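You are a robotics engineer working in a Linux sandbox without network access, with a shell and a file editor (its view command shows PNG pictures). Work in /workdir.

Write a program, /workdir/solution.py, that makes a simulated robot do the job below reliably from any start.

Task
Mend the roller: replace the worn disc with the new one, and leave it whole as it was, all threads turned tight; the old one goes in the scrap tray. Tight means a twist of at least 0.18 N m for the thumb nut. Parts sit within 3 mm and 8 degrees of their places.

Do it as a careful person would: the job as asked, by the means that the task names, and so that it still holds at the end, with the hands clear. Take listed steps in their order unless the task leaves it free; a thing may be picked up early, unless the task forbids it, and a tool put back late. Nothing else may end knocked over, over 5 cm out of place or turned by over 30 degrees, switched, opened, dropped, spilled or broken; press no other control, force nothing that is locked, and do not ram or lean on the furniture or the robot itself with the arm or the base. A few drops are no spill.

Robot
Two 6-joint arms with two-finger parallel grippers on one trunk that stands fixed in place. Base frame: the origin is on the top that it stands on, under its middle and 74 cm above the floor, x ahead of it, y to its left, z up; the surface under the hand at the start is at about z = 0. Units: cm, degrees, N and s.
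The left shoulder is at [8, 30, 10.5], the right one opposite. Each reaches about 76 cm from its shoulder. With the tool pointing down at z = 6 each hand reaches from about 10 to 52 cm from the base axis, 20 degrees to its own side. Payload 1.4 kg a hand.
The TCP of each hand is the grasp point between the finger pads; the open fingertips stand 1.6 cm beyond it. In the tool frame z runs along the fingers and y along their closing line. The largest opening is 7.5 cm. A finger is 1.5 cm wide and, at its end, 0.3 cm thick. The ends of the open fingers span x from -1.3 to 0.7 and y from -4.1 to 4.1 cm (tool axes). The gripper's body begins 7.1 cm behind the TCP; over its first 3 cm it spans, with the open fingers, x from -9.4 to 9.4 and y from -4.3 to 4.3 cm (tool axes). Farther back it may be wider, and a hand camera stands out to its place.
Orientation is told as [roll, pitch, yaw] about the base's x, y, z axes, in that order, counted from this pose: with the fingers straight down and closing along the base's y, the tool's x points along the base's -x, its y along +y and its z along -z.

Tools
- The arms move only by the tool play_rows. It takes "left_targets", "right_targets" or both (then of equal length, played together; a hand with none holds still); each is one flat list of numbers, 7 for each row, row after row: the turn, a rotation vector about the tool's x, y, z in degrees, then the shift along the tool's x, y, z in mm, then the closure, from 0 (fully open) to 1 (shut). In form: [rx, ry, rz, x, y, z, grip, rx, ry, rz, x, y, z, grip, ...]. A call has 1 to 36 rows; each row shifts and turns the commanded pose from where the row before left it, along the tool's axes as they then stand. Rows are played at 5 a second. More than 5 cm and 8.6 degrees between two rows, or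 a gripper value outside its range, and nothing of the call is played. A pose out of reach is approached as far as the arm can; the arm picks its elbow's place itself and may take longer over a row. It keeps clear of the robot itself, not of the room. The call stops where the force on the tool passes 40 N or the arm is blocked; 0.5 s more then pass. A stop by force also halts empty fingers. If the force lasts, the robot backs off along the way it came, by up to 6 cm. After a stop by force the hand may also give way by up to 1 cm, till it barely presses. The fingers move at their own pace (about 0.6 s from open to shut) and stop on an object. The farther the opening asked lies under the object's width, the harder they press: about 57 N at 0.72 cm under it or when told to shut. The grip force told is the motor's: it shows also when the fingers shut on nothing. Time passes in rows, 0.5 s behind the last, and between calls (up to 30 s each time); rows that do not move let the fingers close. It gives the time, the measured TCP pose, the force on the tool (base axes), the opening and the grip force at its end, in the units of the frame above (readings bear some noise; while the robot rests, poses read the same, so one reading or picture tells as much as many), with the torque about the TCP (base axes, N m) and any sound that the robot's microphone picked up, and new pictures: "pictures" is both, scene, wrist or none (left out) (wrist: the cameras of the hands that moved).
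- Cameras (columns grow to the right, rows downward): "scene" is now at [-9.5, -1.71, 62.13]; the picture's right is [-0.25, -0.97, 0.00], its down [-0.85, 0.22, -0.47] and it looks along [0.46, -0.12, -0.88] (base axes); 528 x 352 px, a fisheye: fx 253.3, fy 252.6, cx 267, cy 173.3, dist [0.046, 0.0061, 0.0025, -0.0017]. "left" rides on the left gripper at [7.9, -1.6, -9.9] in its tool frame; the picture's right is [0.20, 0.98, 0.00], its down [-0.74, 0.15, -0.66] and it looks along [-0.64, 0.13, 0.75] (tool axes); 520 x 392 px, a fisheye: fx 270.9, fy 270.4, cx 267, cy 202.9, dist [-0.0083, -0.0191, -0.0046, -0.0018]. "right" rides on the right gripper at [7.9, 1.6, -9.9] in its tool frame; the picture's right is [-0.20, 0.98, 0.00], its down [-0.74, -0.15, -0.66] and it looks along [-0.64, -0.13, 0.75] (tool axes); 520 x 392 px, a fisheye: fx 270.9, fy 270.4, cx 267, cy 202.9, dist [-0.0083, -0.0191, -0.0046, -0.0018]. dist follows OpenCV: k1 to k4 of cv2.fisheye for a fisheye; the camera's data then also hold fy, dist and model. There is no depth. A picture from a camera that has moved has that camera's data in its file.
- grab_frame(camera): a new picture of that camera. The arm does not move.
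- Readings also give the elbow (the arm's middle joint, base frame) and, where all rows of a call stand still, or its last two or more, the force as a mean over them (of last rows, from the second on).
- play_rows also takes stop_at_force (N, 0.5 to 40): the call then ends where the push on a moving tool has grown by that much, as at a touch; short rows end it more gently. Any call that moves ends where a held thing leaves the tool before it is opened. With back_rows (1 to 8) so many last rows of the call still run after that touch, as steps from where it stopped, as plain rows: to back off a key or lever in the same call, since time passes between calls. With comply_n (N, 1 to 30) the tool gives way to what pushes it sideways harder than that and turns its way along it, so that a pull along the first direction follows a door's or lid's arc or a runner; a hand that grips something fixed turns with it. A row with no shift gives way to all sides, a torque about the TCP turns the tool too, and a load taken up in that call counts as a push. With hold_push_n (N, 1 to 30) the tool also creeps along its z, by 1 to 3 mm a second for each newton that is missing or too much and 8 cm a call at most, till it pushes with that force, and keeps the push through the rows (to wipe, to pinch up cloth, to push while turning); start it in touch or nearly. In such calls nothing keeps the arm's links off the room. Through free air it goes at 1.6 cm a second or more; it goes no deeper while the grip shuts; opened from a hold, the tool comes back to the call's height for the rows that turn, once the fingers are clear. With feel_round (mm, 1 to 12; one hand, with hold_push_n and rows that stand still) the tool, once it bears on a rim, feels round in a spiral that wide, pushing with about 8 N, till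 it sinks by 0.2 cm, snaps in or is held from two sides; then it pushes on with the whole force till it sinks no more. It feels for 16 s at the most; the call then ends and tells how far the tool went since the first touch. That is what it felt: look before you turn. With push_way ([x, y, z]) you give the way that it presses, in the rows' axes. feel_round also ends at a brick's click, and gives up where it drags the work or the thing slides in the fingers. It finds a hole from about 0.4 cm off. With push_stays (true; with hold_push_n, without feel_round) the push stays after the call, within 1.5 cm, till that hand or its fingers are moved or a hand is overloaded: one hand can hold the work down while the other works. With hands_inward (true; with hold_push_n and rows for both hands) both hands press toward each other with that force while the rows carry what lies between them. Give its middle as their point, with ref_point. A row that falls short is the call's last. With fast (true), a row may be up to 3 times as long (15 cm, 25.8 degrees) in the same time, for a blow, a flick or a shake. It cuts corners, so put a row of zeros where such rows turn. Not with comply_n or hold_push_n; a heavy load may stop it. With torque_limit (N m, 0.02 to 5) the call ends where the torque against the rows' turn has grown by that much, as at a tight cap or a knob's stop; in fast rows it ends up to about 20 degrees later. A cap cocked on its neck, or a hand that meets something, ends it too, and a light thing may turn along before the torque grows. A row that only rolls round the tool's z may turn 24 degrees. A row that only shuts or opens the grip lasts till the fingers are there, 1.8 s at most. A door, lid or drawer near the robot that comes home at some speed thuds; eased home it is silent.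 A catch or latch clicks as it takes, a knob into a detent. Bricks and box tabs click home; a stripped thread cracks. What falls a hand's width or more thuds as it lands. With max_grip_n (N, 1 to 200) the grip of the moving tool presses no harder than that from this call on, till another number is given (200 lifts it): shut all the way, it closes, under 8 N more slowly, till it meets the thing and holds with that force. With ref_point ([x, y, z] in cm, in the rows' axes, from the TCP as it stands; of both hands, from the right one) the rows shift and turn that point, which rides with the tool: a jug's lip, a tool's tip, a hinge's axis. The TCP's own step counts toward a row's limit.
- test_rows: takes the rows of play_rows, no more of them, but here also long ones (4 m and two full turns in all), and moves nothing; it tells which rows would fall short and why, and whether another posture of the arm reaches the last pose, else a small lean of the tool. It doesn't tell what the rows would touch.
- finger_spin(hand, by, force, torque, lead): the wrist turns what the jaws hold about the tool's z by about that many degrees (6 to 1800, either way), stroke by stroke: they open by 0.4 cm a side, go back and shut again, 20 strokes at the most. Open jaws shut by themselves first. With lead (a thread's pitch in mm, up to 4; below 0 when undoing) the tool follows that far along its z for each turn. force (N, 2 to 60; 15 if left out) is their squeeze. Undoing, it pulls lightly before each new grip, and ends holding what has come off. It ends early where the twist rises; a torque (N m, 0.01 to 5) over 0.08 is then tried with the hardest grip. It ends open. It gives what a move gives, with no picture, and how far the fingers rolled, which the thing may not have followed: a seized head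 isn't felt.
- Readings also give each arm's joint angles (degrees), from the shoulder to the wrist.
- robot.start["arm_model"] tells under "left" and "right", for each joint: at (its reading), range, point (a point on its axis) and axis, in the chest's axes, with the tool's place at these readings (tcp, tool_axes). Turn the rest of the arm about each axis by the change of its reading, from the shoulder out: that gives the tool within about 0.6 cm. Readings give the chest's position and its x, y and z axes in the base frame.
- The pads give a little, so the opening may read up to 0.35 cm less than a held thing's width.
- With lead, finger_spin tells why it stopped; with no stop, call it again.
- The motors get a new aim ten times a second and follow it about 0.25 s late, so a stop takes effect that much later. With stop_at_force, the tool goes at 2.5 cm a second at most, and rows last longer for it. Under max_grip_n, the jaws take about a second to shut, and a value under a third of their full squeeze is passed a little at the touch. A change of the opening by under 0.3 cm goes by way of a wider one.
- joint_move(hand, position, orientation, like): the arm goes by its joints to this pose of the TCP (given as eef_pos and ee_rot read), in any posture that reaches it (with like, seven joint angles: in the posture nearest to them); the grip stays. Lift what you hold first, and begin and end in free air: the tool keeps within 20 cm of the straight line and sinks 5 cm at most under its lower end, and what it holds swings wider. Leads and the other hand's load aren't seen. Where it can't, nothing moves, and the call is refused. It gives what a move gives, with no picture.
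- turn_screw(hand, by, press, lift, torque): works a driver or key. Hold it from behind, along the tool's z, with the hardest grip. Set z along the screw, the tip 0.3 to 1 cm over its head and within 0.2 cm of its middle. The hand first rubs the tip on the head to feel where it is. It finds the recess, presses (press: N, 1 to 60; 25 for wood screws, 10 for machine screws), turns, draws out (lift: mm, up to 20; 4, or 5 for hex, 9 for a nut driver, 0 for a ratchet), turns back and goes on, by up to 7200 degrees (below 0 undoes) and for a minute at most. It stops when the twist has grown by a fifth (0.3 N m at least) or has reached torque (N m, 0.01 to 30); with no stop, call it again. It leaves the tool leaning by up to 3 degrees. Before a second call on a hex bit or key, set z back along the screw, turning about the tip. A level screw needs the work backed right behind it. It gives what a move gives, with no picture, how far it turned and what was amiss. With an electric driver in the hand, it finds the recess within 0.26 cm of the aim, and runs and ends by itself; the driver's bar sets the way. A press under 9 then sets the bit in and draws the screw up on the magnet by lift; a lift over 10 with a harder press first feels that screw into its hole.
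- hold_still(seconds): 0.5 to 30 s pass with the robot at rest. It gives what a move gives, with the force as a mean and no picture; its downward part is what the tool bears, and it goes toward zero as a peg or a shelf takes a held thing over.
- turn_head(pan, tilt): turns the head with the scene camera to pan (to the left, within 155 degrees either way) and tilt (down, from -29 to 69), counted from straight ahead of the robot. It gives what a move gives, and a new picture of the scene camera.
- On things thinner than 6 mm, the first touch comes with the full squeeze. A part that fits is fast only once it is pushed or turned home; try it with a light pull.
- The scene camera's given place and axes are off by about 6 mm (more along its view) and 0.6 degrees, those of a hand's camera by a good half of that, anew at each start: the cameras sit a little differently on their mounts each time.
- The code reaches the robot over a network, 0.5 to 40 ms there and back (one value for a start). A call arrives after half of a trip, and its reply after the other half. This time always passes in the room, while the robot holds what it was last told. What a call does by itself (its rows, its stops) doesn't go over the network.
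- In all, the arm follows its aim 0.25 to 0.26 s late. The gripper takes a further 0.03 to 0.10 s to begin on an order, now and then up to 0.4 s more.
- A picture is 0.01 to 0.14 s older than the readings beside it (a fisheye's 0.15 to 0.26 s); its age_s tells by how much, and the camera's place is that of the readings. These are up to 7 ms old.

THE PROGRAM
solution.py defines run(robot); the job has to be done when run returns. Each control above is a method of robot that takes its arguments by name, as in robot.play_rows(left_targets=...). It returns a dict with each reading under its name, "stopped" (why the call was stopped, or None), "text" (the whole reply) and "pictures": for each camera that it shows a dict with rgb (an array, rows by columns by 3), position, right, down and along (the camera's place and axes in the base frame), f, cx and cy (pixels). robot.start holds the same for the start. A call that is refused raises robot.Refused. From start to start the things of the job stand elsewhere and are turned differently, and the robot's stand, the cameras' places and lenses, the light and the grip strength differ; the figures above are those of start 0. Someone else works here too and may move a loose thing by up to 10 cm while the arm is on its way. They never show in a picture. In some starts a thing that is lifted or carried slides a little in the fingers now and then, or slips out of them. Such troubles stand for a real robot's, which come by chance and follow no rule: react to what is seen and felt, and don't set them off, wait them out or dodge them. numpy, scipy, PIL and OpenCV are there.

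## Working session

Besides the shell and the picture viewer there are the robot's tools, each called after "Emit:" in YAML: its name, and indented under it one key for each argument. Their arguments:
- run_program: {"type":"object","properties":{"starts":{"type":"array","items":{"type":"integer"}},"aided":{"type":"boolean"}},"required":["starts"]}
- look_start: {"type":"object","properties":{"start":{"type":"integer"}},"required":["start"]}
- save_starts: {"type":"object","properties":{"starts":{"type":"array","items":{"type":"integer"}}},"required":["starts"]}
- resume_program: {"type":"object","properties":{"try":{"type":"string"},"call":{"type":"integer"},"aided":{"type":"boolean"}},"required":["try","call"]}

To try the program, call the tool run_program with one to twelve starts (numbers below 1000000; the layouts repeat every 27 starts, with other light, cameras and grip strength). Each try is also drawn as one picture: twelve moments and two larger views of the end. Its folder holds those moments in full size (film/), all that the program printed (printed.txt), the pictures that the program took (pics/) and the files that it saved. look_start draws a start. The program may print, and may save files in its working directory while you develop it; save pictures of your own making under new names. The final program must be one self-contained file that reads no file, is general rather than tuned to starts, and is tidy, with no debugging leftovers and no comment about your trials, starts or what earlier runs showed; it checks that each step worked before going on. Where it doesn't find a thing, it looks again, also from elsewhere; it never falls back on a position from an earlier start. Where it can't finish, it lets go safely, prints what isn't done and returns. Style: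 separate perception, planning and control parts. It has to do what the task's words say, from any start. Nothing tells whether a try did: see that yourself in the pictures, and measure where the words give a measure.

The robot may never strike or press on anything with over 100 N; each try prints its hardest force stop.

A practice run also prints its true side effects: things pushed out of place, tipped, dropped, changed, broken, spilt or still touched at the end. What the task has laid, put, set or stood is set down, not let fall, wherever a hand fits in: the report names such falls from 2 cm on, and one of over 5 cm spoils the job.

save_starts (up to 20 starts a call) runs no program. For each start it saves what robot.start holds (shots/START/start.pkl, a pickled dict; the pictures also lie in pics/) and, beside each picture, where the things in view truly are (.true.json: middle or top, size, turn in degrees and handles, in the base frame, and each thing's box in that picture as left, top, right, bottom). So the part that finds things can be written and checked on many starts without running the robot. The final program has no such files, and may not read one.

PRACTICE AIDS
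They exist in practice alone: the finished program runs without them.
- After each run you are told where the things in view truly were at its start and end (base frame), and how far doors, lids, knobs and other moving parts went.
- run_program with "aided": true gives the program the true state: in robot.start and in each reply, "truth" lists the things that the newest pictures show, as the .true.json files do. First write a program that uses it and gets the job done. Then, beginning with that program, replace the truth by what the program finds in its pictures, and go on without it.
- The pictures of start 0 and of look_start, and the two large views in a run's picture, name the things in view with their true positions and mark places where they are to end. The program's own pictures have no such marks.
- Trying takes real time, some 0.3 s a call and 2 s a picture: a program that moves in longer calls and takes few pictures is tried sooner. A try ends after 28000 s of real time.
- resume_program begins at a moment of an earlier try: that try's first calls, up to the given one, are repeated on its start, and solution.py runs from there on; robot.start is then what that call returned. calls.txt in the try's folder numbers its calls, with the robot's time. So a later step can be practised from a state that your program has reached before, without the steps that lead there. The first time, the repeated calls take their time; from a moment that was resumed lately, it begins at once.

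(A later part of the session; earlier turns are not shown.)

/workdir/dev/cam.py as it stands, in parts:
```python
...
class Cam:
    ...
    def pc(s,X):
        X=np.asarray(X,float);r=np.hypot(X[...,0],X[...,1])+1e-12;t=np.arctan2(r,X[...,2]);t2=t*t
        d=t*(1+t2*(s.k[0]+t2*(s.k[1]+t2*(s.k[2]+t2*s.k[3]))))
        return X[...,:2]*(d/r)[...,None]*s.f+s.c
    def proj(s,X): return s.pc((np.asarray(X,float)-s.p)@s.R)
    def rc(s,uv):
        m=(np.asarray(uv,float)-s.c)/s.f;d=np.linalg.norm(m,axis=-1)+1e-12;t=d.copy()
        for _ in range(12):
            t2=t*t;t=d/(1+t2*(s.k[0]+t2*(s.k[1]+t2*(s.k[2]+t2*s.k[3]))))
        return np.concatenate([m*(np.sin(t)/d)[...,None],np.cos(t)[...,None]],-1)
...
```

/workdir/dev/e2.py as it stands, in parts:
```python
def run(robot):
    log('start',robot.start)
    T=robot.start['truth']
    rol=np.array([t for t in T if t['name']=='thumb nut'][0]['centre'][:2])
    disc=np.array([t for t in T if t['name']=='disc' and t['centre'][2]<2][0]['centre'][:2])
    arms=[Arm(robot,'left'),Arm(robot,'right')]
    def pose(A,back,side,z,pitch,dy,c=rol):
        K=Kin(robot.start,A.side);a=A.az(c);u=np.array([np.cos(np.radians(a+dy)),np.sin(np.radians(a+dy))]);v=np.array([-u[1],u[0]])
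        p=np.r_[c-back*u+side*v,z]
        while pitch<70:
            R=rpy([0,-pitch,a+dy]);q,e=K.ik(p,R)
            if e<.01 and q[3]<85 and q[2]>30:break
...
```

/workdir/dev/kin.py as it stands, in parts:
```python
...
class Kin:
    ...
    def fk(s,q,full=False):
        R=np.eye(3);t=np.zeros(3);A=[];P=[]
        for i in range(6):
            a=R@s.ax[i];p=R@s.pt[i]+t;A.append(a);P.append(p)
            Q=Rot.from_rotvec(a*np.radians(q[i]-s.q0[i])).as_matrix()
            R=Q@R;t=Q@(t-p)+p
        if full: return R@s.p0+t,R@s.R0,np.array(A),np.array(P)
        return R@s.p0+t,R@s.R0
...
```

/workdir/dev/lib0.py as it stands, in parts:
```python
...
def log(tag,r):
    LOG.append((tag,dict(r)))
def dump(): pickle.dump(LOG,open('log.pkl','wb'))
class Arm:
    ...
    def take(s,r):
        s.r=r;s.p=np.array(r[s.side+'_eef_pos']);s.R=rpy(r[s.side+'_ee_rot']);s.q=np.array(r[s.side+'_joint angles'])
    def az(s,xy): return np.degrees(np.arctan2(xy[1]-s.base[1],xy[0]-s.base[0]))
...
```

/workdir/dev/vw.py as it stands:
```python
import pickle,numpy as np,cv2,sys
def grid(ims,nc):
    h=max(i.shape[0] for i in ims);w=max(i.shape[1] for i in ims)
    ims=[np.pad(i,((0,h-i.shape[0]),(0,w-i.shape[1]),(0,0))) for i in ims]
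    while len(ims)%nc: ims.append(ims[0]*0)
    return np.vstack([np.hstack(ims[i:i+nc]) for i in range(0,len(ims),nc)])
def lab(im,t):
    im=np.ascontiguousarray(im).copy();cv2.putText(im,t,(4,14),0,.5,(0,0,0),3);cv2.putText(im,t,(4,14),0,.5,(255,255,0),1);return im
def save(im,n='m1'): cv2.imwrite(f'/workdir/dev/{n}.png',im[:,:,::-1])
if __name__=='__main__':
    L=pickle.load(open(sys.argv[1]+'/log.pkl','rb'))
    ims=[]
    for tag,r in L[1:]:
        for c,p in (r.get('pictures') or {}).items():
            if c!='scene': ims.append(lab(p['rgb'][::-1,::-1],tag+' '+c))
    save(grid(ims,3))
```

View /workdir/dev/m1.png

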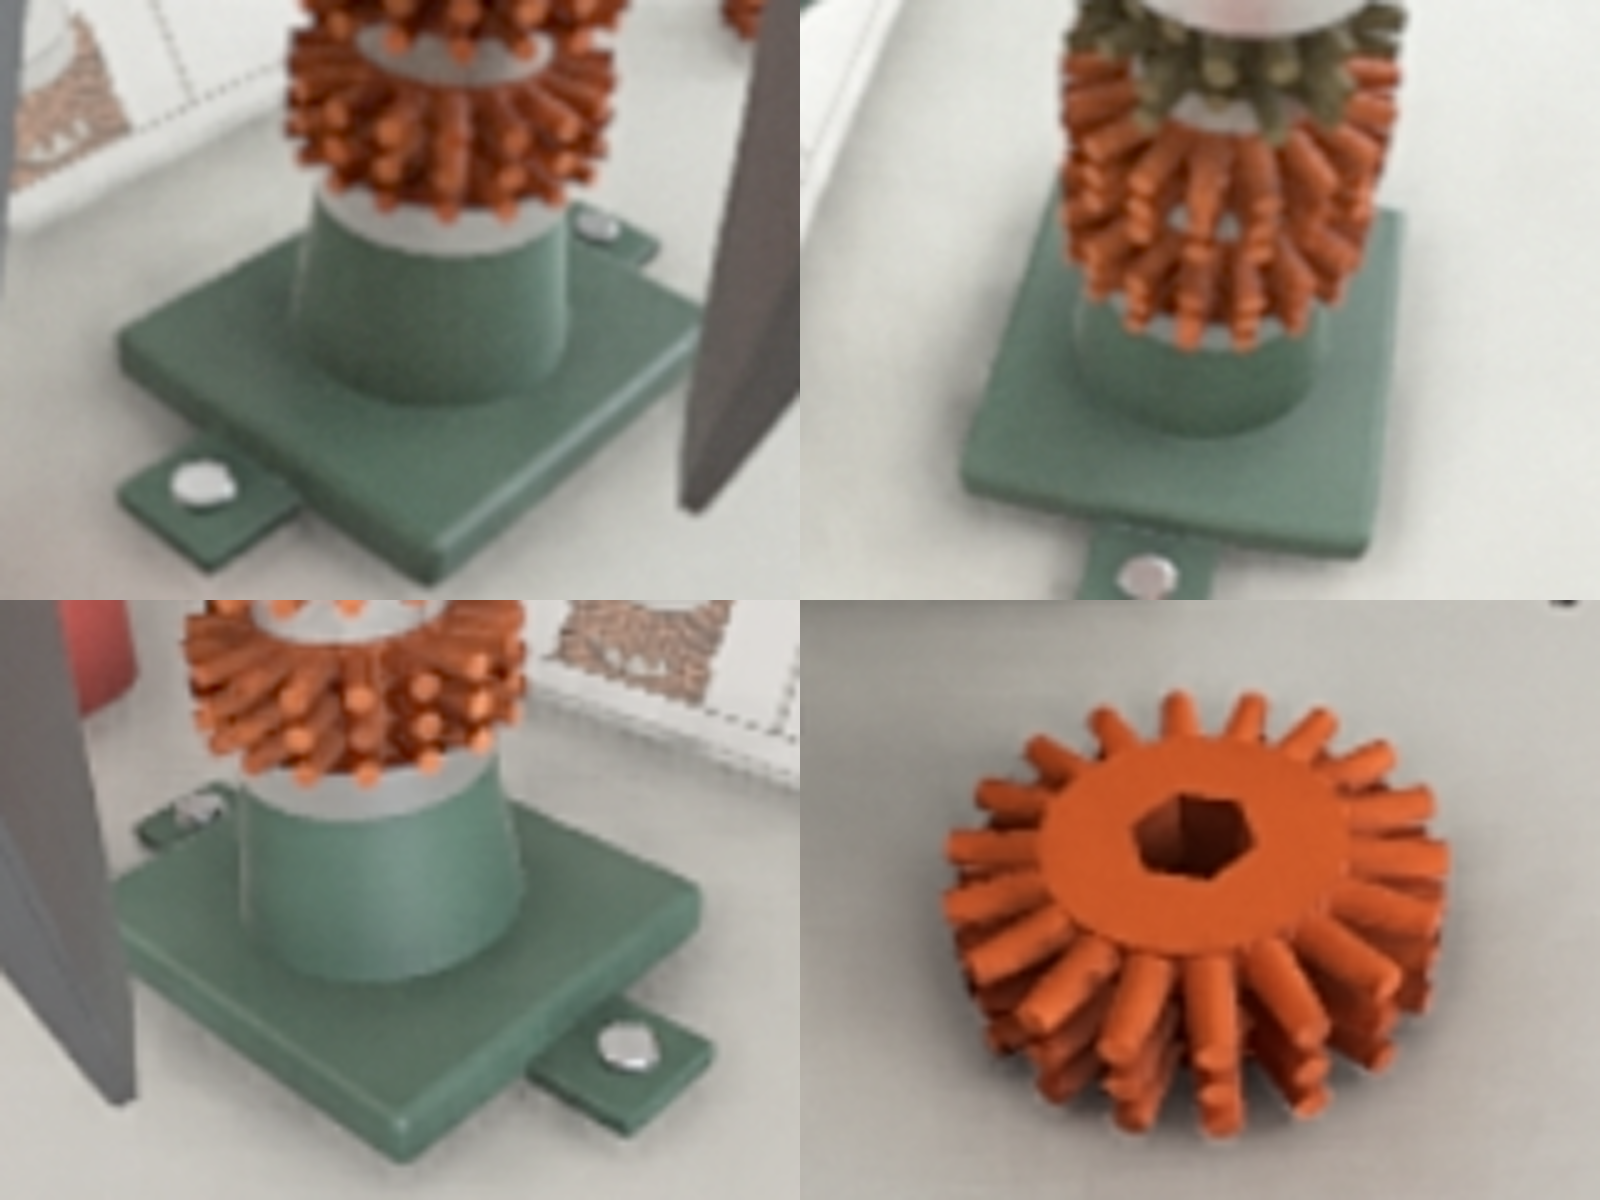

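```bash
cd /workdir; cat > dev/fit0.py <<'E'
import sys;sys.path.insert(0,'/workdir/dev')
import numpy as np,cv2,pickle
from scipy.spatial.transform import Rotation as Rot
from cam import *
from vw import *
np.set_printoptions(precision=3,suppress=True,linewidth=200)
BACK,GREEN,ORANGE,DARK,METAL,OLIVE,HIDDEN,WHITE=range(8)
def ring(r,z,n=40,ph=0):
    a=ph+np.arange(n)*2*np.pi/n;return np.c_[r*np.cos(a),r*np.sin(a),np.full(n,z)]
def lathe(*prof,n=40): return np.vstack([ring(r,z,n) for r,z in prof])
def box(hx,hy,z0,z1): return np.array([[x,y,z] for x in(-hx,hx) for y in(-hy,hy) for z in(z0,z1)])
def disc(D,z,lab=ORANGE):
    out=[(lab,lathe((D['hub'],z),(D['hub'],z+2)))]
    sp=lathe((D['s0'],1.5),(D['s1'],D['sl']),n=10)[:,[2,0,1]]
    for k in range(18):
        Q=Rot.from_euler('z',20*k+D['ph'],degrees=True).as_matrix()
        for h in(D['h0'],1,D['h1']): out.append((lab,sp@Q.T+[0,0,z+h]))
    return out
D0=dict(px=3.5,py=4.5,pz=1.,bv=.1,lx=1.2,ly=6.8,lz=.3,sy=5.8,sr=.5,sz=.5,c0=2.4,c1=2.1,cz=4.2,cr=2.1,hub=1.7,s0=.26,s1=.19,sl=2.8,h0=.35,h1=1.65,ph=10.,nr=1.63,nz=14.2,nt=15.4,neck=1.,fr=2.15)
def stand(D):
    b=D['bv']
    S=[(GREEN,np.vstack([box(D['px'],D['py']-b,b,D['pz']-b),box(D['px']-b,D['py'],b,D['pz']-b),box(D['px']-b,D['py']-b,0,D['pz'])])),(GREEN,box(D['lx'],D['ly'],0,D['lz']))]
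    S+=[(METAL,lathe((D['sr'],D['lz']),(D['sr'],D['sz']),n=16)+[0,s*D['sy'],0]) for s in(-1,1)]
    S+=[(GREEN,lathe((D['c0'],D['pz']),(D['c1'],D['cz']))),(METAL,lathe((D['cr'],D['cz']),(D['cr'],5)))]
    S+=disc(D,5)+[(WHITE,lathe((1.55,7),(1.55,7.8)))]+disc(D,7.8)+[(WHITE,lathe((1.55,9.8),(1.55,10.6)))]
    return S
def roller(D):
    return stand(D)+[(HIDDEN,lathe((2.85,10.6),(2.85,12.6))),(METAL,lathe((D['fr'],12.6),(D['fr'],13.6))),(DARK,lathe((D['neck'],13.6),(D['neck'],D['nz']))),(DARK,lathe((D['nr'],D['nz']),(D['nr'],D['nt'])))]
def classes(rgb):
    f=cv2.GaussianBlur(rgb.astype(np.float32),(0,0),.6)
    lum=f.mean(2);sel=f[(lum>np.percentile(lum,60))&(f.max(2)<250)];w=np.median(sel,0);g=f/w
    r,gg,b=g[...,0],g[...,1],g[...,2];l=g.mean(2)
    green=np.clip(((gg-r)/(gg+r+.1)-.03)/.08,0,1)
    orange=np.clip(((r-gg)/(r+gg+.1)-.08)/.17,0,1)
    dark=np.clip((.75-l)/.35,0,1)
    return f,np.dstack([green,orange,dark]).astype(np.float32)
def finger_mask(C,side,width,Rt,pt):
    m=np.zeros(C.rgb.shape[:2],np.uint8)
    for s in(-1,1):
        P=np.array([[x,s*(width/2+y),z] for x,y,z in[(1,-.3,2.),(1,.7,2.),(-1,-.3,2.),(-1,.7,2),(1.3,-.3,-4.5),(1.3,3,-4.5),(-5,-.3,-5),(-5,3,-5),(-5,-.3,-9),(1.3,3,-9),(1.3,-.3,-9)]])
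        cv2.fillConvexPoly(m,cv2.convexHull(C.proj(P@Rt.T+pt).astype(np.int32)),1)
    m[315:]=1
    yy,xx=np.mgrid[:m.shape[0],:m.shape[1]]
    m|=cv2.dilate(((C.rgb.max(2)<25)&(np.hypot(xx-260,yy-196)>240)).astype(np.uint8),np.ones((7,7)))
    return m
SS=3
def outline(C,S):
    P=np.vstack([p for _,p in S]);st=np.cumsum([0]+[len(p) for _,p in S])
    X=(P-C.p)@C.R;G=(X[:,:2]/np.maximum(X[:,2:],.1)).astype(np.float32);U=C.pc(X)
    h,w=C.rgb.shape[:2];lab=np.zeros((h*SS,w*SS),np.uint8)
    A=[];B=[];T=[];I=[]
    for i in sorted(range(len(S)),key=lambda i:-abs(S[i][1][:,2].mean()-C.p[2])):
        k=cv2.convexHull(G[st[i]:st[i+1]],returnPoints=False)[:,0]+st[i];k=np.r_[k,k[0]]
        cum=np.r_[0,np.cumsum(np.linalg.norm(np.diff(U[k],axis=0),axis=1))]
        at=np.interp(np.arange(.5,cum[-1],2.),cum,np.arange(len(k)));j=at.astype(int)
        A.append(k[j]);B.append(k[j+1]);T.append(at-j);I.append(np.full(len(j),i))
        if cum[-1]>150:
            at=np.sort(np.r_[at,np.arange(len(k)-1)]);j=at.astype(int);t=(at-j)[:,None];poly=C.pc(X[k[j]]*(1-t)+X[k[j+1]]*t)
        else: poly=U[k]
        cv2.fillPoly(lab,[np.round((poly*SS+1)*8).astype(np.int32)],i+1,8,3)
    A,B,T,I=map(np.concatenate,(A,B,T,I));T=T[:,None]
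    Y=X[A]*(1-T)+X[B]*T;u=C.pc(Y);d=C.pc(Y+1e-3*(X[B]-X[A]))-u;n=np.c_[d[:,1],-d[:,0]];n/=np.linalg.norm(n,axis=1)[:,None]+1e-15
    ok=(u[:,0]>4)&(u[:,0]<w-5)&(u[:,1]>4)&(u[:,1]<h-5)
    kinds=np.array([BACK]+[l for l,_ in S])
    def at(d):
        q=np.round((u+d*n)*SS+1).astype(int);return lab[np.clip(q[:,1],0,h*SS-1),np.clip(q[:,0],0,w*SS-1)]
    ins=kinds[I+1];out=kinds[at(.7)]
    ok&=(at(-.5)==I+1)&(kinds[at(-2)]==ins)&(kinds[at(2.)]==out)&(ins!=out)&(ins!=HIDDEN)&(out!=HIDDEN)
    q=np.round(u).astype(int);ok&=C.mask[np.clip(q[:,1],0,h-1),np.clip(q[:,0],0,w-1)]==0
    return dict(A=A[ok],B=B[ok],T=T[ok],u=u[ok],n=n[ok],ins=ins[ok],out=out[ok],I=I[ok]),kinds[lab[1::SS,1::SS]]
SIG=np.zeros((8,3));SIG[GREEN,0]=SIG[ORANGE,1]=SIG[DARK,2]=1
def edges(C,o,reach):
    s=np.arange(-reach-2,reach+2.01,.5);q=(o['u'][:,None]+s[None,:,None]*o['n'][:,None]).astype(np.float32)
    col=cv2.remap(C.smooth,q[...,0],q[...,1],cv2.INTER_CUBIC);cl=cv2.remap(C.cls,q[...,0],q[...,1],cv2.INTER_LINEAR)
    want=SIG[o['ins']]-SIG[o['out']];c=np.einsum('nsk,nk->ns',cl,want)
    g=np.linalg.norm(col[:,2:]-col[:,:-2],axis=2)[:,2:-2]
    gate=np.clip(c[:,:-8]-c[:,8:],0,1)
    a,b,cc=g[:,:-2],g[:,1:-1],g[:,2:];ss=s[4:-4]
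    sc=np.sqrt(b)*gate*(b>=a)*(b>=cc)*np.exp(-.5*(ss/reach)**2)
    j=sc.argmax(1);i=np.arange(len(j))
    off=ss[j]+.25*(a[i,j]-cc[i,j])/np.minimum(a[i,j]-2*b[i,j]+cc[i,j],-1e-6)
    w=(sc[i,j]>0)*(gate[i,j]>.25)*np.clip(b[i,j]/40,0,1)
    return np.where(w>0,off,0),w
def jac(C,X,n):
    u=C.pc(X);g=np.stack([((C.pc(X+1e-4*e)-u)*n).sum(1)/1e-4 for e in np.eye(3)],1)
    return g
def move(C,d):
    C.p=C.p+C.R@d[:3];C.R=C.R@Rot.from_rotvec(d[3:6]).as_matrix()
def coarse(C,S,reach=55):
    o,lab=outline(C,S)
    tot=0
    ys,xs=np.nonzero((lab==GREEN)|(lab==ORANGE));y0,y1,x0,x1=max(ys.min()-8,0),ys.max()+8,max(xs.min()-8,0),xs.max()+8
    for k,l in enumerate((GREEN,ORANGE)):
        t=(lab==l).astype(np.float32);t=(t-.7*cv2.blur(t,(21,21)))[y0:y1,x0:x1]
        im=np.pad(C.cls[...,k],reach)[y0:y0+t.shape[0]+2*reach,x0:x0+t.shape[1]+2*reach]
        tot=tot+cv2.matchTemplate(im,t,cv2.TM_CCORR)
    dy,dx=np.array(np.unravel_index(tot.argmax(),tot.shape))-reach
    c=np.array([0,0,7.]);X=(c-C.p)@C.R;r=C.rc(C.pc(X)+[dx,dy])*np.linalg.norm(X)
    move(C,np.r_[(X-r)*.5,np.cross(r,X)/(X@X)*.5])
def fit(C,S,reaches=(12,10,8,5,3,2,2)):
    P=np.vstack([p for _,p in S]);p0,R0=C.p.copy(),C.R.copy()
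    W0=np.diag([1,1,1,400,400,400,100.])
    for reach in reaches:
        o,_=outline(C,S);off,w=edges(C,o,reach)
        X=(P[o['A']]*(1-o['T'])+P[o['B']]*o['T']-C.p)@C.R;g=jac(C,X,o['n'])
        J=np.c_[-g,-np.cross(X,g),SIG[o['ins']].sum(1)-SIG[o['out']].sum(1)]
        e0=np.r_[C.R.T@(p0-C.p),Rot.from_matrix(C.R.T@R0).as_rotvec(),0]
        d=np.zeros(7)
        for sc in(reach,reach/2,reach/4,reach/4,reach/4):
            r=off-J@d;ww=w/(1+(r/sc)**2)**2/max(1,sc)**2
            H=J.T@(J*ww[:,None]);d=np.linalg.solve(H+W0,J.T@(ww*off)+W0@e0)
        move(C,d)
    C.o,C.res,C.w,C.H,C.J,C.g,C.bias=o,off-J@d,ww,H,J,g,d[6];C.good=((w>0)&(np.abs(C.res)<.8)).mean()
def rpy(r): return Rot.from_euler('xyz',r,degrees=True).as_matrix()@np.diag([-1.,1,-1])
def mk(p,r,side,rol):
    C=Cam(p);C.R=Rot.from_matrix(C.R).as_matrix();C.smooth,C.cls=classes(C.rgb)
    C.Rt=rpy(r[side+'_ee_rot']);C.pt=np.array(r[side+'_eef_pos']);C.q=np.array(r[side+'_joint angles'])[[0,1,3,4,5,6]]
    C.mask=finger_mask(C,side,r[side+'_width'],C.Rt,C.pt)
    C.p=C.p-np.r_[rol,0];C.p_read,C.R_read=C.p.copy(),C.R.copy();C.side=side;C.rol=rol
    return C
def show(C,z=3,hw=(75,110)):
    u=C.o['u'];c=(u.min(0)+u.max(0))/2;x0=int(np.clip(c[0]-hw[0],0,520-2*hw[0]));y0=int(np.clip(c[1]-hw[1],0,392-2*hw[1]))
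    im=cv2.resize(C.rgb[y0:y0+2*hw[1],x0:x0+2*hw[0]],None,fx=z,fy=z,interpolation=cv2.INTER_CUBIC)
    for p,w in zip(u,C.w): cv2.circle(im,tuple(np.round(((p-[x0,y0]+.5)*z-.5)*8).astype(int)),6,(0,255,255) if w>.15 else (255,0,255),-1,16,3)
    return lab(im[::-1,::-1],'%s %.2f'%(C.tag,C.good))
def load(s):
    L=pickle.load(open(f'/workdir/runs/004_start{s}/log.pkl','rb'));out=[]
    rol=np.array([t for t in L[0][1]['truth'] if t['name']=='thumb nut'][0]['centre'][:2])
    for tag,r in L[1:]:
        for c,p in (r.get('pictures') or {}).items():
            if c!='scene' and tag not in('watch','disc','far1','far.5'):
                C=mk(p,r,c,rol);C.tag=f'{s} {c} {tag}';C.start=s;out.append(C)
    return out
if __name__=='__main__':
    import time
    V=load(17);S=roller(D0);t=time.time()
    for C in V: coarse(C,S);fit(C,S)
    print(time.time()-t,[round(C.good,2) for C in V])
    save(grid([show(V[i]) for i in(1,2,6,17,19,22)],3))
E
python3 dev/fit0.py | sed 's/np.float64//g'
```

```text
1.8009488582611084 [(0.55), (0.64), (0.48), (0.59), (0.49), (0.47), (0.52), (0.57), (0.5), (0.53), (0.51), (0.47), (0.48), (0.49), (0.48), (0.57), (0.53), (0.65), (0.59), (0.51), (0.58), (0.6), (0.54), (0.43), (0.54), (0.52), (0.56), (0.56), (0.56), (0.58), (0.54), (0.55)]
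```

View /workdir/dev/m1.png

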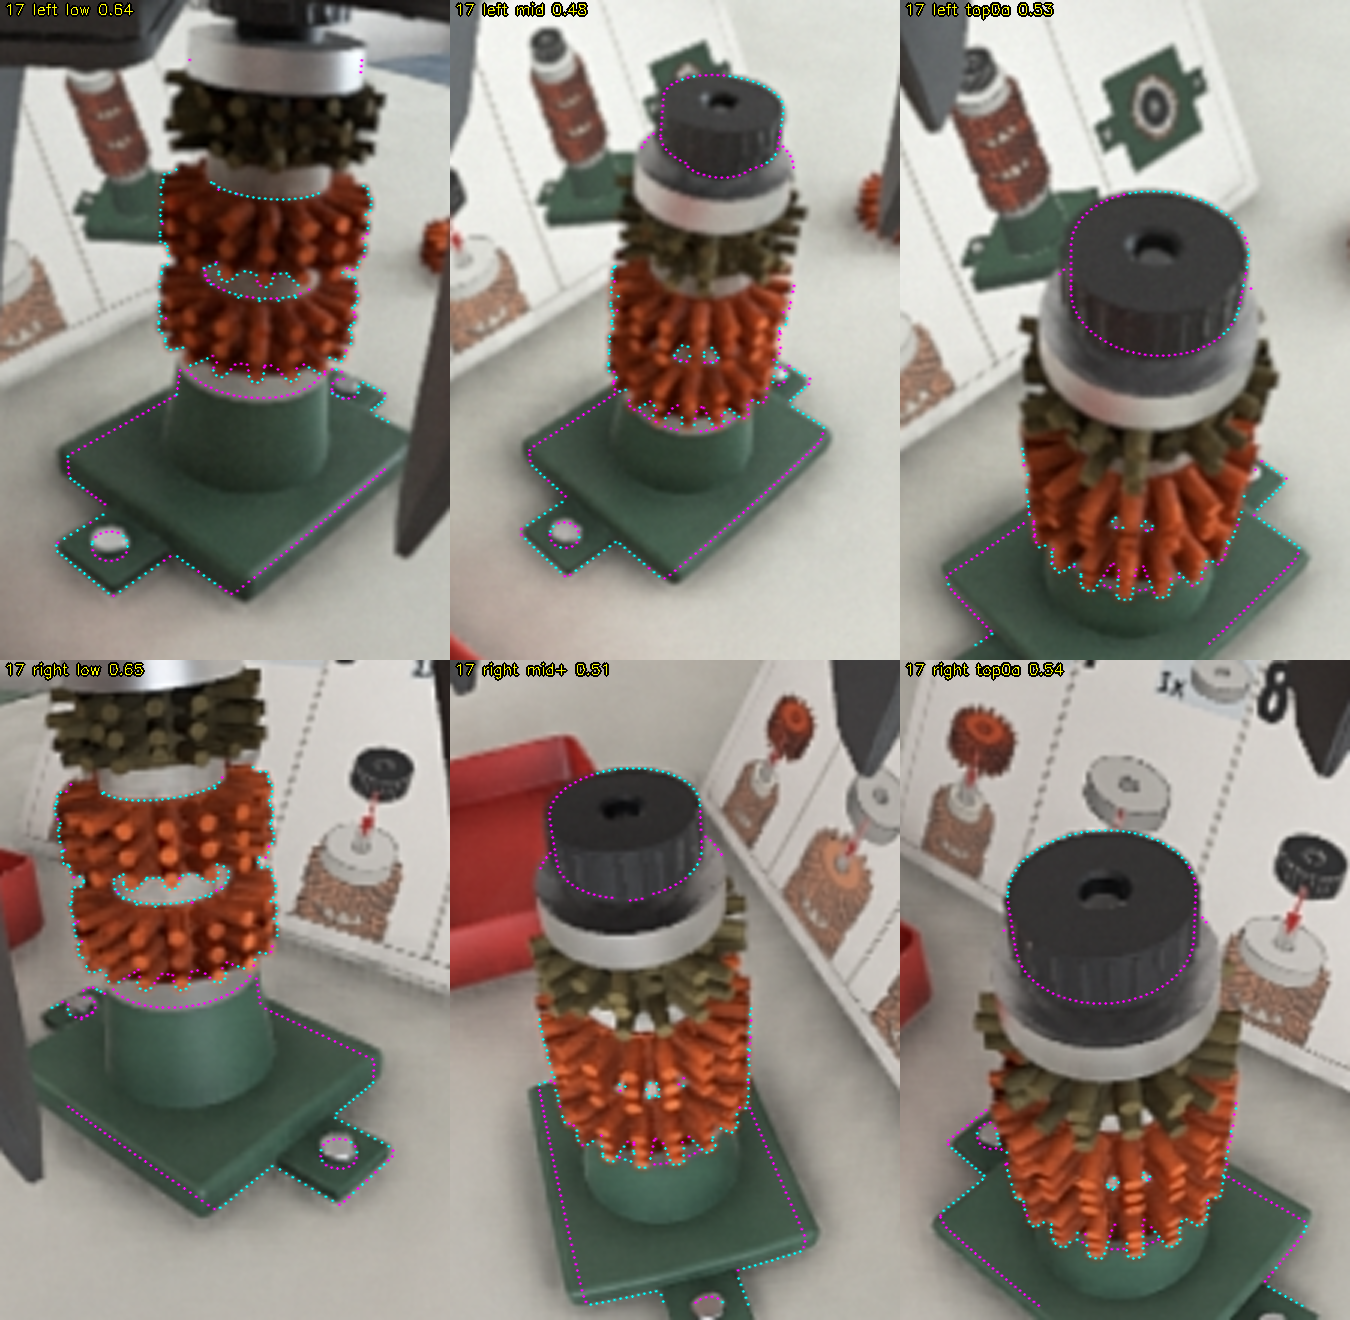

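```bash
cd /workdir; cat > dev/dims.py <<'E'
from fit0 import *
V=sum([load(s) for s in(11,15,17,21)],[])
D=dict(D0,px=3.9,sr=.42,cr=2.2,c1=2.2,cz=4.)
keys=[k for k in D if k not in('nt','neck','nz','fr')]
S=roller(D)
for C in V: coarse(C,S);fit(C,S)
for it in range(8):
    S=roller(D);P=np.vstack([p for _,p in S])
    dP=np.array([(np.vstack([p for _,p in roller(dict(D,**{k:D[k]+1e-3}))])-P)/1e-3 for k in keys])
    H=np.eye(len(keys))*30;b=np.zeros(len(keys))
    for C in V:
        fit(C,S,(6,4,4) if it<3 else (3,2,2))
        if 'hys' in C.tag: continue
        o=C.o;dX=(dP[:,o['A']]*(1-o['T'])+dP[:,o['B']]*o['T'])@C.R
        K=(dX*C.g).sum(2).T;w=C.w[:,None]
        Hi=np.linalg.inv(C.H+np.diag([1,1,1,400,400,400,100.]));B=K.T@(w*C.J)
        H+=K.T@(w*K)-B@Hi@B.T;b+=K.T@(C.w*C.res)
    d=np.linalg.solve(H,b)
    for k,x in zip(keys,d):D[k]+=1.3*x
    print(it,np.mean([C.good for C in V]).round(3),np.mean([C.bias for C in V]).round(2))
print({k:round(float(v),3) for k,v in D.items()})
S=roller(D)
for C in V: fit(C,S,(6,4,3,2,2,2))
print(np.array([C.good for C in V]).round(2).reshape(8,-1))
pickle.dump([dict(tag=C.tag,start=C.start,side=C.side,p=C.p,R=C.R,pr=C.p_read,Rr=C.R_read,pt=C.pt,Rt=C.Rt,q=C.q,H=C.H,rol=C.rol,bias=C.bias) for C in V],open('/workdir/dev/poses.pkl','wb'))
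for C in V[:32]:
    E=C.R@C.R_read.T;t=C.pt-np.r_[C.rol,0];sd=np.sqrt(np.diag(np.linalg.inv(C.H)))*.3
    print(C.tag.ljust(16),'tcp err(tool)',(C.Rt.T@(E@(t-C.p_read)+C.p-t)).round(2),'rot',(C.Rt.T@Rot.from_matrix(E).as_rotvec(degrees=True)).round(2),'b %.2f'%C.bias,np.degrees(sd[3:6]).round(2))
E
cd dev; time python3 dims.py
```

```text
0 0.641 0.03
1 0.77 -0.03
2 0.773 -0.02
3 0.78 -0.02
4 0.777 -0.02
5 0.777 -0.01
6 0.777 -0.02
7 0.777 -0.02
{'px': 3.955, 'py': 4.45, 'pz': 1.231, 'bv': 0.186, 'lx': 1.152, 'ly': 6.649, 'lz': 0.515, 'sy': 5.707, 'sr': 0.453, 'sz': 0.821, 'c0': 2.478, 'c1': 2.206, 'cz': 4.188, 'cr': 2.173, 'hub': 1.652, 's0': 0.275, 's1': 0.191, 'sl': 2.779, 'h0': 0.388, 'h1': 1.686, 'ph': 10.104, 'nr': 1.725, 'nz': 14.2, 'nt': 15.4, 'neck': 1.0, 'fr': 2.15}
[[0.8  0.87 0.77 0.8  0.81 0.73 0.74 0.78 0.69 0.74 0.72 0.73 0.73 0.74 0.74 0.81]
 [0.83 0.87 0.83 0.71 0.84 0.78 0.75 0.67 0.77 0.82 0.79 0.8  0.82 0.8  0.81 0.8 ]
 [0.81 0.88 0.77 0.79 0.83 0.75 0.75 0.78 0.74 0.71 0.69 0.69 0.68 0.71 0.71 0.85]
 [0.82 0.9  0.83 0.8  0.8  0.7  0.82 0.66 0.81 0.79 0.79 0.81 0.79 0.8  0.79 0.85]
 [0.8  0.85 0.79 0.77 0.81 0.75 0.69 0.78 0.67 0.73 0.71 0.71 0.67 0.69 0.68 0.76]
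 [0.82 0.88 0.82 0.75 0.83 0.74 0.8  0.61 0.79 0.76 0.77 0.78 0.8  0.78 0.77 0.82]
 [0.78 0.86 0.8  0.74 0.78 0.7  0.71 0.71 0.72 0.76 0.8  0.78 0.76 0.76 0.78 0.77]
 [0.8  0.91 0.81 0.8  0.81 0.72 0.82 0.69 0.83 0.82 0.82 0.82 0.81 0.83 0.82 0.81]]
11 left far0     tcp err(tool) [ 0.35 -0.4   0.61] rot [ 0.06  0.64 -0.03] b -0.05 [0.08 0.07 0.03]
11 left low      tcp err(tool) [ 0.43 -0.42  0.61] rot [0.27 0.3  0.35] b -0.07 [0.07 0.07 0.04]
11 left mid      tcp err(tool) [ 0.28 -0.49  0.66] rot [0.16 0.69 0.21] b -0.04 [0.09 0.08 0.03]
11 left mid+     tcp err(tool) [ 0.47 -0.22  0.68] rot [-0.15  1.11  0.45] b -0.05 [0.07 0.05 0.03]
11 left mid-     tcp err(tool) [ 0.02 -0.53  0.62] rot [ 0.18 -0.01 -0.01] b -0.01 [0.1  0.09 0.04]
11 left top-     tcp err(tool) [ 0.03 -0.5   0.71] rot [-0.02 -0.05 -0.2 ] b 0.00 [0.14 0.1  0.05]
11 left top0a    tcp err(tool) [ 0.27 -0.42  0.71] rot [ 0.12  0.81 -0.17] b -0.04 [0.07 0.07 0.04]
11 left top+     tcp err(tool) [ 0.39 -0.25  0.73] rot [-0.46  1.31  0.21] b -0.02 [0.05 0.05 0.03]
11 left top0b    tcp err(tool) [ 0.28 -0.54  0.7 ] rot [0.05 0.84 0.21] b -0.02 [0.07 0.07 0.04]
11 left hys      tcp err(tool) [ 0.31 -0.5   0.63] rot [0.08 0.86 0.12] b -0.04 [0.08 0.09 0.04]
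11 left hys      tcp err(tool) [ 0.26 -0.62  0.65] rot [0.08 0.94 0.33] b -0.03 [0.08 0.09 0.04]
11 left hys      tcp err(tool) [ 0.27 -0.63  0.64] rot [0.09 0.85 0.38] b -0.04 [0.08 0.09 0.04]
11 left hys      tcp err(tool) [ 0.32 -0.51  0.61] rot [0.02 0.78 0.19] b -0.04 [0.08 0.09 0.04]
11 left hys      tcp err(tool) [ 0.28 -0.56  0.74] rot [0.06 0.98 0.26] b -0.04 [0.08 0.08 0.04]
11 left hys      tcp err(tool) [ 0.28 -0.52  0.64] rot [0.05 0.86 0.23] b -0.04 [0.08 0.09 0.04]
11 left obs      tcp err(tool) [ 0.37 -0.51  0.55] rot [0.25 0.46 0.31] b -0.06 [0.09 0.09 0.04]
11 right far0    tcp err(tool) [ 0.68 -0.    0.03] rot [ 1.46  1.78 -1.08] b -0.05 [0.1  0.08 0.04]
11 right low     tcp err(tool) [ 0.77 -0.04  0.02] rot [ 1.33  1.43 -1.25] b -0.05 [0.09 0.09 0.04]
11 right mid     tcp err(tool) [0.73 0.07 0.04] rot [ 1.4   1.74 -1.15] b -0.02 [0.11 0.08 0.04]
11 right mid+    tcp err(tool) [0.73 0.32 0.05] rot [ 0.29  2.84 -0.66] b -0.01 [0.14 0.08 0.04]
11 right mid-    tcp err(tool) [0.44 0.05 0.28] rot [ 1.36  0.88 -1.51] b -0.05 [0.07 0.06 0.03]
11 right top-    tcp err(tool) [0.46 0.22 0.2 ] rot [ 1.61  0.37 -1.73] b -0.02 [0.06 0.05 0.03]
11 right top0a   tcp err(tool) [0.57 0.18 0.22] rot [ 1.33  2.13 -1.3 ] b -0.03 [0.07 0.07 0.04]
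11 right top+    tcp err(tool) [0.68 0.39 0.11] rot [ 0.08  2.69 -0.93] b -0.01 [0.17 0.11 0.06]
11 right top0b   tcp err(tool) [ 0.56 -0.    0.18] rot [ 1.18  2.18 -1.34] b -0.03 [0.08 0.09 0.04]
11 right hys     tcp err(tool) [0.63 0.23 0.17] rot [ 1.36  2.08 -1.35] b -0.03 [0.09 0.08 0.04]
11 right hys     tcp err(tool) [ 0.6  -0.    0.16] rot [ 1.23  2.12 -1.14] b -0.04 [0.08 0.09 0.04]
11 right hys     tcp err(tool) [0.65 0.08 0.13] rot [ 1.19  1.98 -1.3 ] b -0.03 [0.09 0.09 0.04]
11 right hys     tcp err(tool) [0.65 0.16 0.18] rot [ 1.22  2.04 -1.24] b -0.04 [0.09 0.09 0.04]
11 right hys     tcp err(tool) [0.7  0.12 0.17] rot [ 1.28  2.03 -1.23] b -0.03 [0.08 0.08 0.04]
11 right hys     tcp err(tool) [0.68 0.13 0.16] rot [ 1.25  2.05 -1.28] b -0.04 [0.09 0.09 0.04]
11 right obs     tcp err(tool) [0.69 0.08 0.01] rot [ 1.23  1.7  -1.47] b -0.04 [0.1  0.1  0.04]
real	0m38.583s
user	0m38.089s
sys	0m0.668s
```

```bash
cd /workdir; cat > dev/cal0.py <<'E'
from kin import *
np.set_printoptions(precision=2,suppress=True,linewidth=200)
V=pickle.load(open('/workdir/dev/poses.pkl','rb'))
def skew(v): return np.array([[0,-v[2],v[1]],[v[2],0,-v[0]],[-v[1],v[0],0]])
d2r=np.pi/180
for s in(11,15,17,21):
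  st=pickle.load(open(f'/workdir/shots/{s}/start.pkl','rb'))
  for side in('left','right'):
    K=Kin(st,side);U=[v for v in V if v['start']==s and v['side']==side]
    rows=[];fe=[]
    for v in U:
        p,R,A,P=K.fk(v['q'],True);fe.append(np.linalg.norm(p-v['pt']))
        c=v['pr']+np.r_[v['rol'],0]
        J=np.vstack([np.cross(A,c-P).T,A.T])*d2r
        M=np.zeros((6,6));M[:3,:3]=v['Rt'];M[3:,3:]=v['Rt']*d2r
        com=[P[2],P[3],(P[5]+P[4])/2];m=[1.,.9,1.2]
        tau=[sum(mm*np.cross(cc-P[j],[0,0,-1])@A[j] for cc,mm in list(zip(com,m))[max(j-1,0):])/10 for j in(1,2,3)]
        G=J[:,1:4]*tau
        sc=np.r_[v['p']-[0,0,7],0,0,0][:,None]*.01
        y=np.r_[v['p']-v['pr'],Rot.from_matrix(v['R']@v['Rr'].T).as_rotvec()]
        B=np.kron(np.eye(2),v['R']);Cv=B@np.linalg.inv(v['H'])[:6,:6]@B.T*.4**2
        rows.append((np.c_[J,M,G,sc],y,Cv,J,v))
    pri=np.r_[[3]*6,[.3]*3,[.3]*3,[.3,.3,1],1];bl=np.array([.15,.05,.05,.05,.15,.15])
    for _ in range(12):
        H=np.diag(1/pri**2);b=0
        for A,y,Cv,J,v in rows:
            W=np.linalg.inv(Cv+J@np.diag(bl**2)@J.T);H=H+A.T@W@A;b=b+A.T@W@y
        x=np.linalg.solve(H,b);Z=[];RR=[];chi=[];VV=[]
        for A,y,Cv,J,v in rows:
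            W=np.linalg.inv(Cv+J@np.diag(bl**2)@J.T);G=np.diag(bl**2)@J.T@W;z=G@(y-A@x);Z.append(z);r=y-A@x-J@z;VV.append(np.diag(np.diag(bl**2)-G@J@np.diag(bl**2)))
            RR.append(np.r_[r[:3]+np.cross(r[3:],v['pt']-np.r_[v['rol'],0]-v['pr']),r[3:]/d2r]);chi.append((y-A@x)@W@(y-A@x))
        bl=np.sqrt(np.mean(np.square(Z),0)+np.mean(VV,0))
    print(s,side,'fk %.2f'%max(fe),'off',x[:6],'mount',x[6:12],'sag',x[12:15],'scale',x[15:]);print('      play',bl,'res',np.std(RR,0),'chi %.1f'%np.mean(chi))
print(np.sqrt(np.diag(np.linalg.inv(H))));print(np.array(Z).T)
E
cd dev; python3 cal0.py
```

```text
11 left fk 0.07 off [ 0.32 -0.96  1.13 -0.71 -0.56  0.14] mount [-0.17 -0.24  0.47 -0.57  0.4   0.06] sag [0.11 0.01 0.4 ] scale [0.52]
      play [0.15 0.09 0.04 0.02 0.1  0.06] res [0.02 0.04 0.02 0.12 0.04 0.1 ] chi 6.6
11 right fk 0.07 off [ 0.38 -0.36  1.19 -0.27  1.62 -0.8 ] mount [-0.03  0.37 -0.43 -0.17  1.   -0.08] sag [ 0.07 -0.01  0.08] scale [0.18]
      play [0.13 0.08 0.02 0.02 0.07 0.08] res [0.03 0.03 0.03 0.11 0.07 0.1 ] chi 7.0
15 left fk 0.08 off [ 0.55 -0.84  1.05 -0.35  1.09  1.26] mount [-0.32  0.02  0.29 -0.39  0.55 -0.03] sag [ 0.09 -0.02  0.6 ] scale [0.19]
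      play [0.13 0.05 0.01 0.01 0.03 0.03] res [0.02 0.02 0.02 0.07 0.06 0.07] chi 4.7
15 right fk 0.06 off [-1.07 -0.17 -1.14  0.9  -0.26  0.43] mount [-0.75 -0.22 -0.31 -0.38  0.18  0.03] sag [ 0.07  0.4  -0.01] scale [-0.42]
      play [0.19 0.03 0.02 0.05 0.06 0.06] res [0.02 0.03 0.02 0.12 0.07 0.1 ] chi 6.6
17 left fk 0.08 off [ 0.54 -0.06 -0.85  0.3   1.16  0.96] mount [-0.27  0.02  0.06 -0.29 -0.04 -0.01] sag [0.08 0.19 0.46] scale [0.22]
      play [0.14 0.06 0.02 0.02 0.03 0.04] res [0.02 0.02 0.02 0.07 0.06 0.06] chi 5.1
17 right fk 0.06 off [ 0.4   0.09 -0.28  0.81  0.83  0.93] mount [-0.47 -0.03  0.88  0.03  0.14  0.01] sag [0.08 0.09 0.25] scale [0.25]
      play [0.16 0.11 0.04 0.03 0.03 0.09] res [0.01 0.01 0.01 0.06 0.05 0.06] chi 5.0
21 left fk 0.08 off [-1.67 -0.46  0.65  0.87 -1.98 -0.23] mount [-0.14  0.17 -0.04  0.05  0.46 -0.04] sag [0.08 0.17 0.19] scale [-0.61]
      play [0.17 0.05 0.04 0.06 0.08 0.1 ] res [0.02 0.03 0.02 0.09 0.06 0.09] chi 6.1
21 right fk 0.05 off [-1.18  0.53  1.    2.26  1.78  0.11] mount [-0.8   0.02 -0.32 -0.75  0.09 -0.02] sag [ 0.09  0.22 -1.  ] scale [0.23]
      play [0.3  0.33 0.39 0.23 0.14 0.23] res [0.02 0.02 0.01 0.07 0.03 0.11] chi 6.6
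[0.16 0.37 1.58 0.66 0.12 0.32 0.11 0.09 0.23 0.13 0.11 0.29 0.07 0.26 0.55 0.54]
[[-0.42 -0.57 -0.12  0.16 -0.09  0.4   0.62 -0.2   0.17  0.27 -0.16  0.02  0.05  0.08  0.11 -0.33]
 [ 0.13  0.2  -0.24 -0.62  0.34  0.86 -0.1  -0.24 -0.17 -0.1   0.01 -0.1  -0.07 -0.03 -0.03  0.16]
 [ 0.09 -0.28  0.38  0.26 -0.2  -1.18 -0.16 -0.3  -0.12  0.2   0.1   0.27  0.22  0.19  0.14  0.41]
 [-0.1  -0.44 -0.06 -0.04 -0.16  0.13  0.16  0.6   0.19  0.04  0.02 -0.05 -0.01 -0.03  0.05 -0.28]
 [-0.05  0.08 -0.03  0.22  0.07  0.06  0.25  0.06  0.06 -0.02 -0.16 -0.1  -0.11 -0.15 -0.1  -0.06]
 [-0.15 -0.44 -0.12  0.26 -0.16  0.    0.3  -0.35  0.16  0.12  0.05  0.16  0.12  0.07  0.12 -0.13]]
```

```bash
cd /workdir; cat > dev/z5.py <<'E'
import sys;sys.path.insert(0,'/workdir/dev')
from vw import *
from cam import *
def ticks(im,x0,y0,z,st=20):
    im=cv2.resize((255*(im/255.)**.65).astype(np.uint8),None,fx=z,fy=z,interpolation=cv2.INTER_CUBIC)
    for x in range((x0//st+1)*st,x0+im.shape[1]//z,st):
        X=int((x-x0+.5)*z);cv2.line(im,(X,0),(X,8),(255,0,0));cv2.putText(im,str(x),(X-12,20),0,.4,(255,0,0))
    for y in range((y0//st+1)*st,y0+im.shape[0]//z,st):
        Y=int((y-y0+.5)*z);cv2.line(im,(0,Y),(8,Y),(255,0,0));cv2.putText(im,str(y),(10,Y+4),0,.4,(255,0,0))
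    return im
if __name__=='__main__':
    L=pickle.load(open(f'runs/004_start15/log.pkl','rb'))
    a=ticks(L[0][1]['pictures']['right']['rgb'][140:350,90:470],90,140,4)
    W=[r['pictures']['left']['rgb'][::-1,::-1] for t,r in L if t=='watch']
    T=[r['pictures']['left']['rgb'][::-1,::-1] for t,r in L if t=='top+' and 'left' in r['pictures']]
    b=np.hstack([ticks(w[30:150,220:340],220,30,4) for w in W]+[ticks(T[0][110:230,380:520],380,110,4)])
    save(np.vstack([a,b]))
E
python3 dev/z5.py
```

```text
(no output)
```

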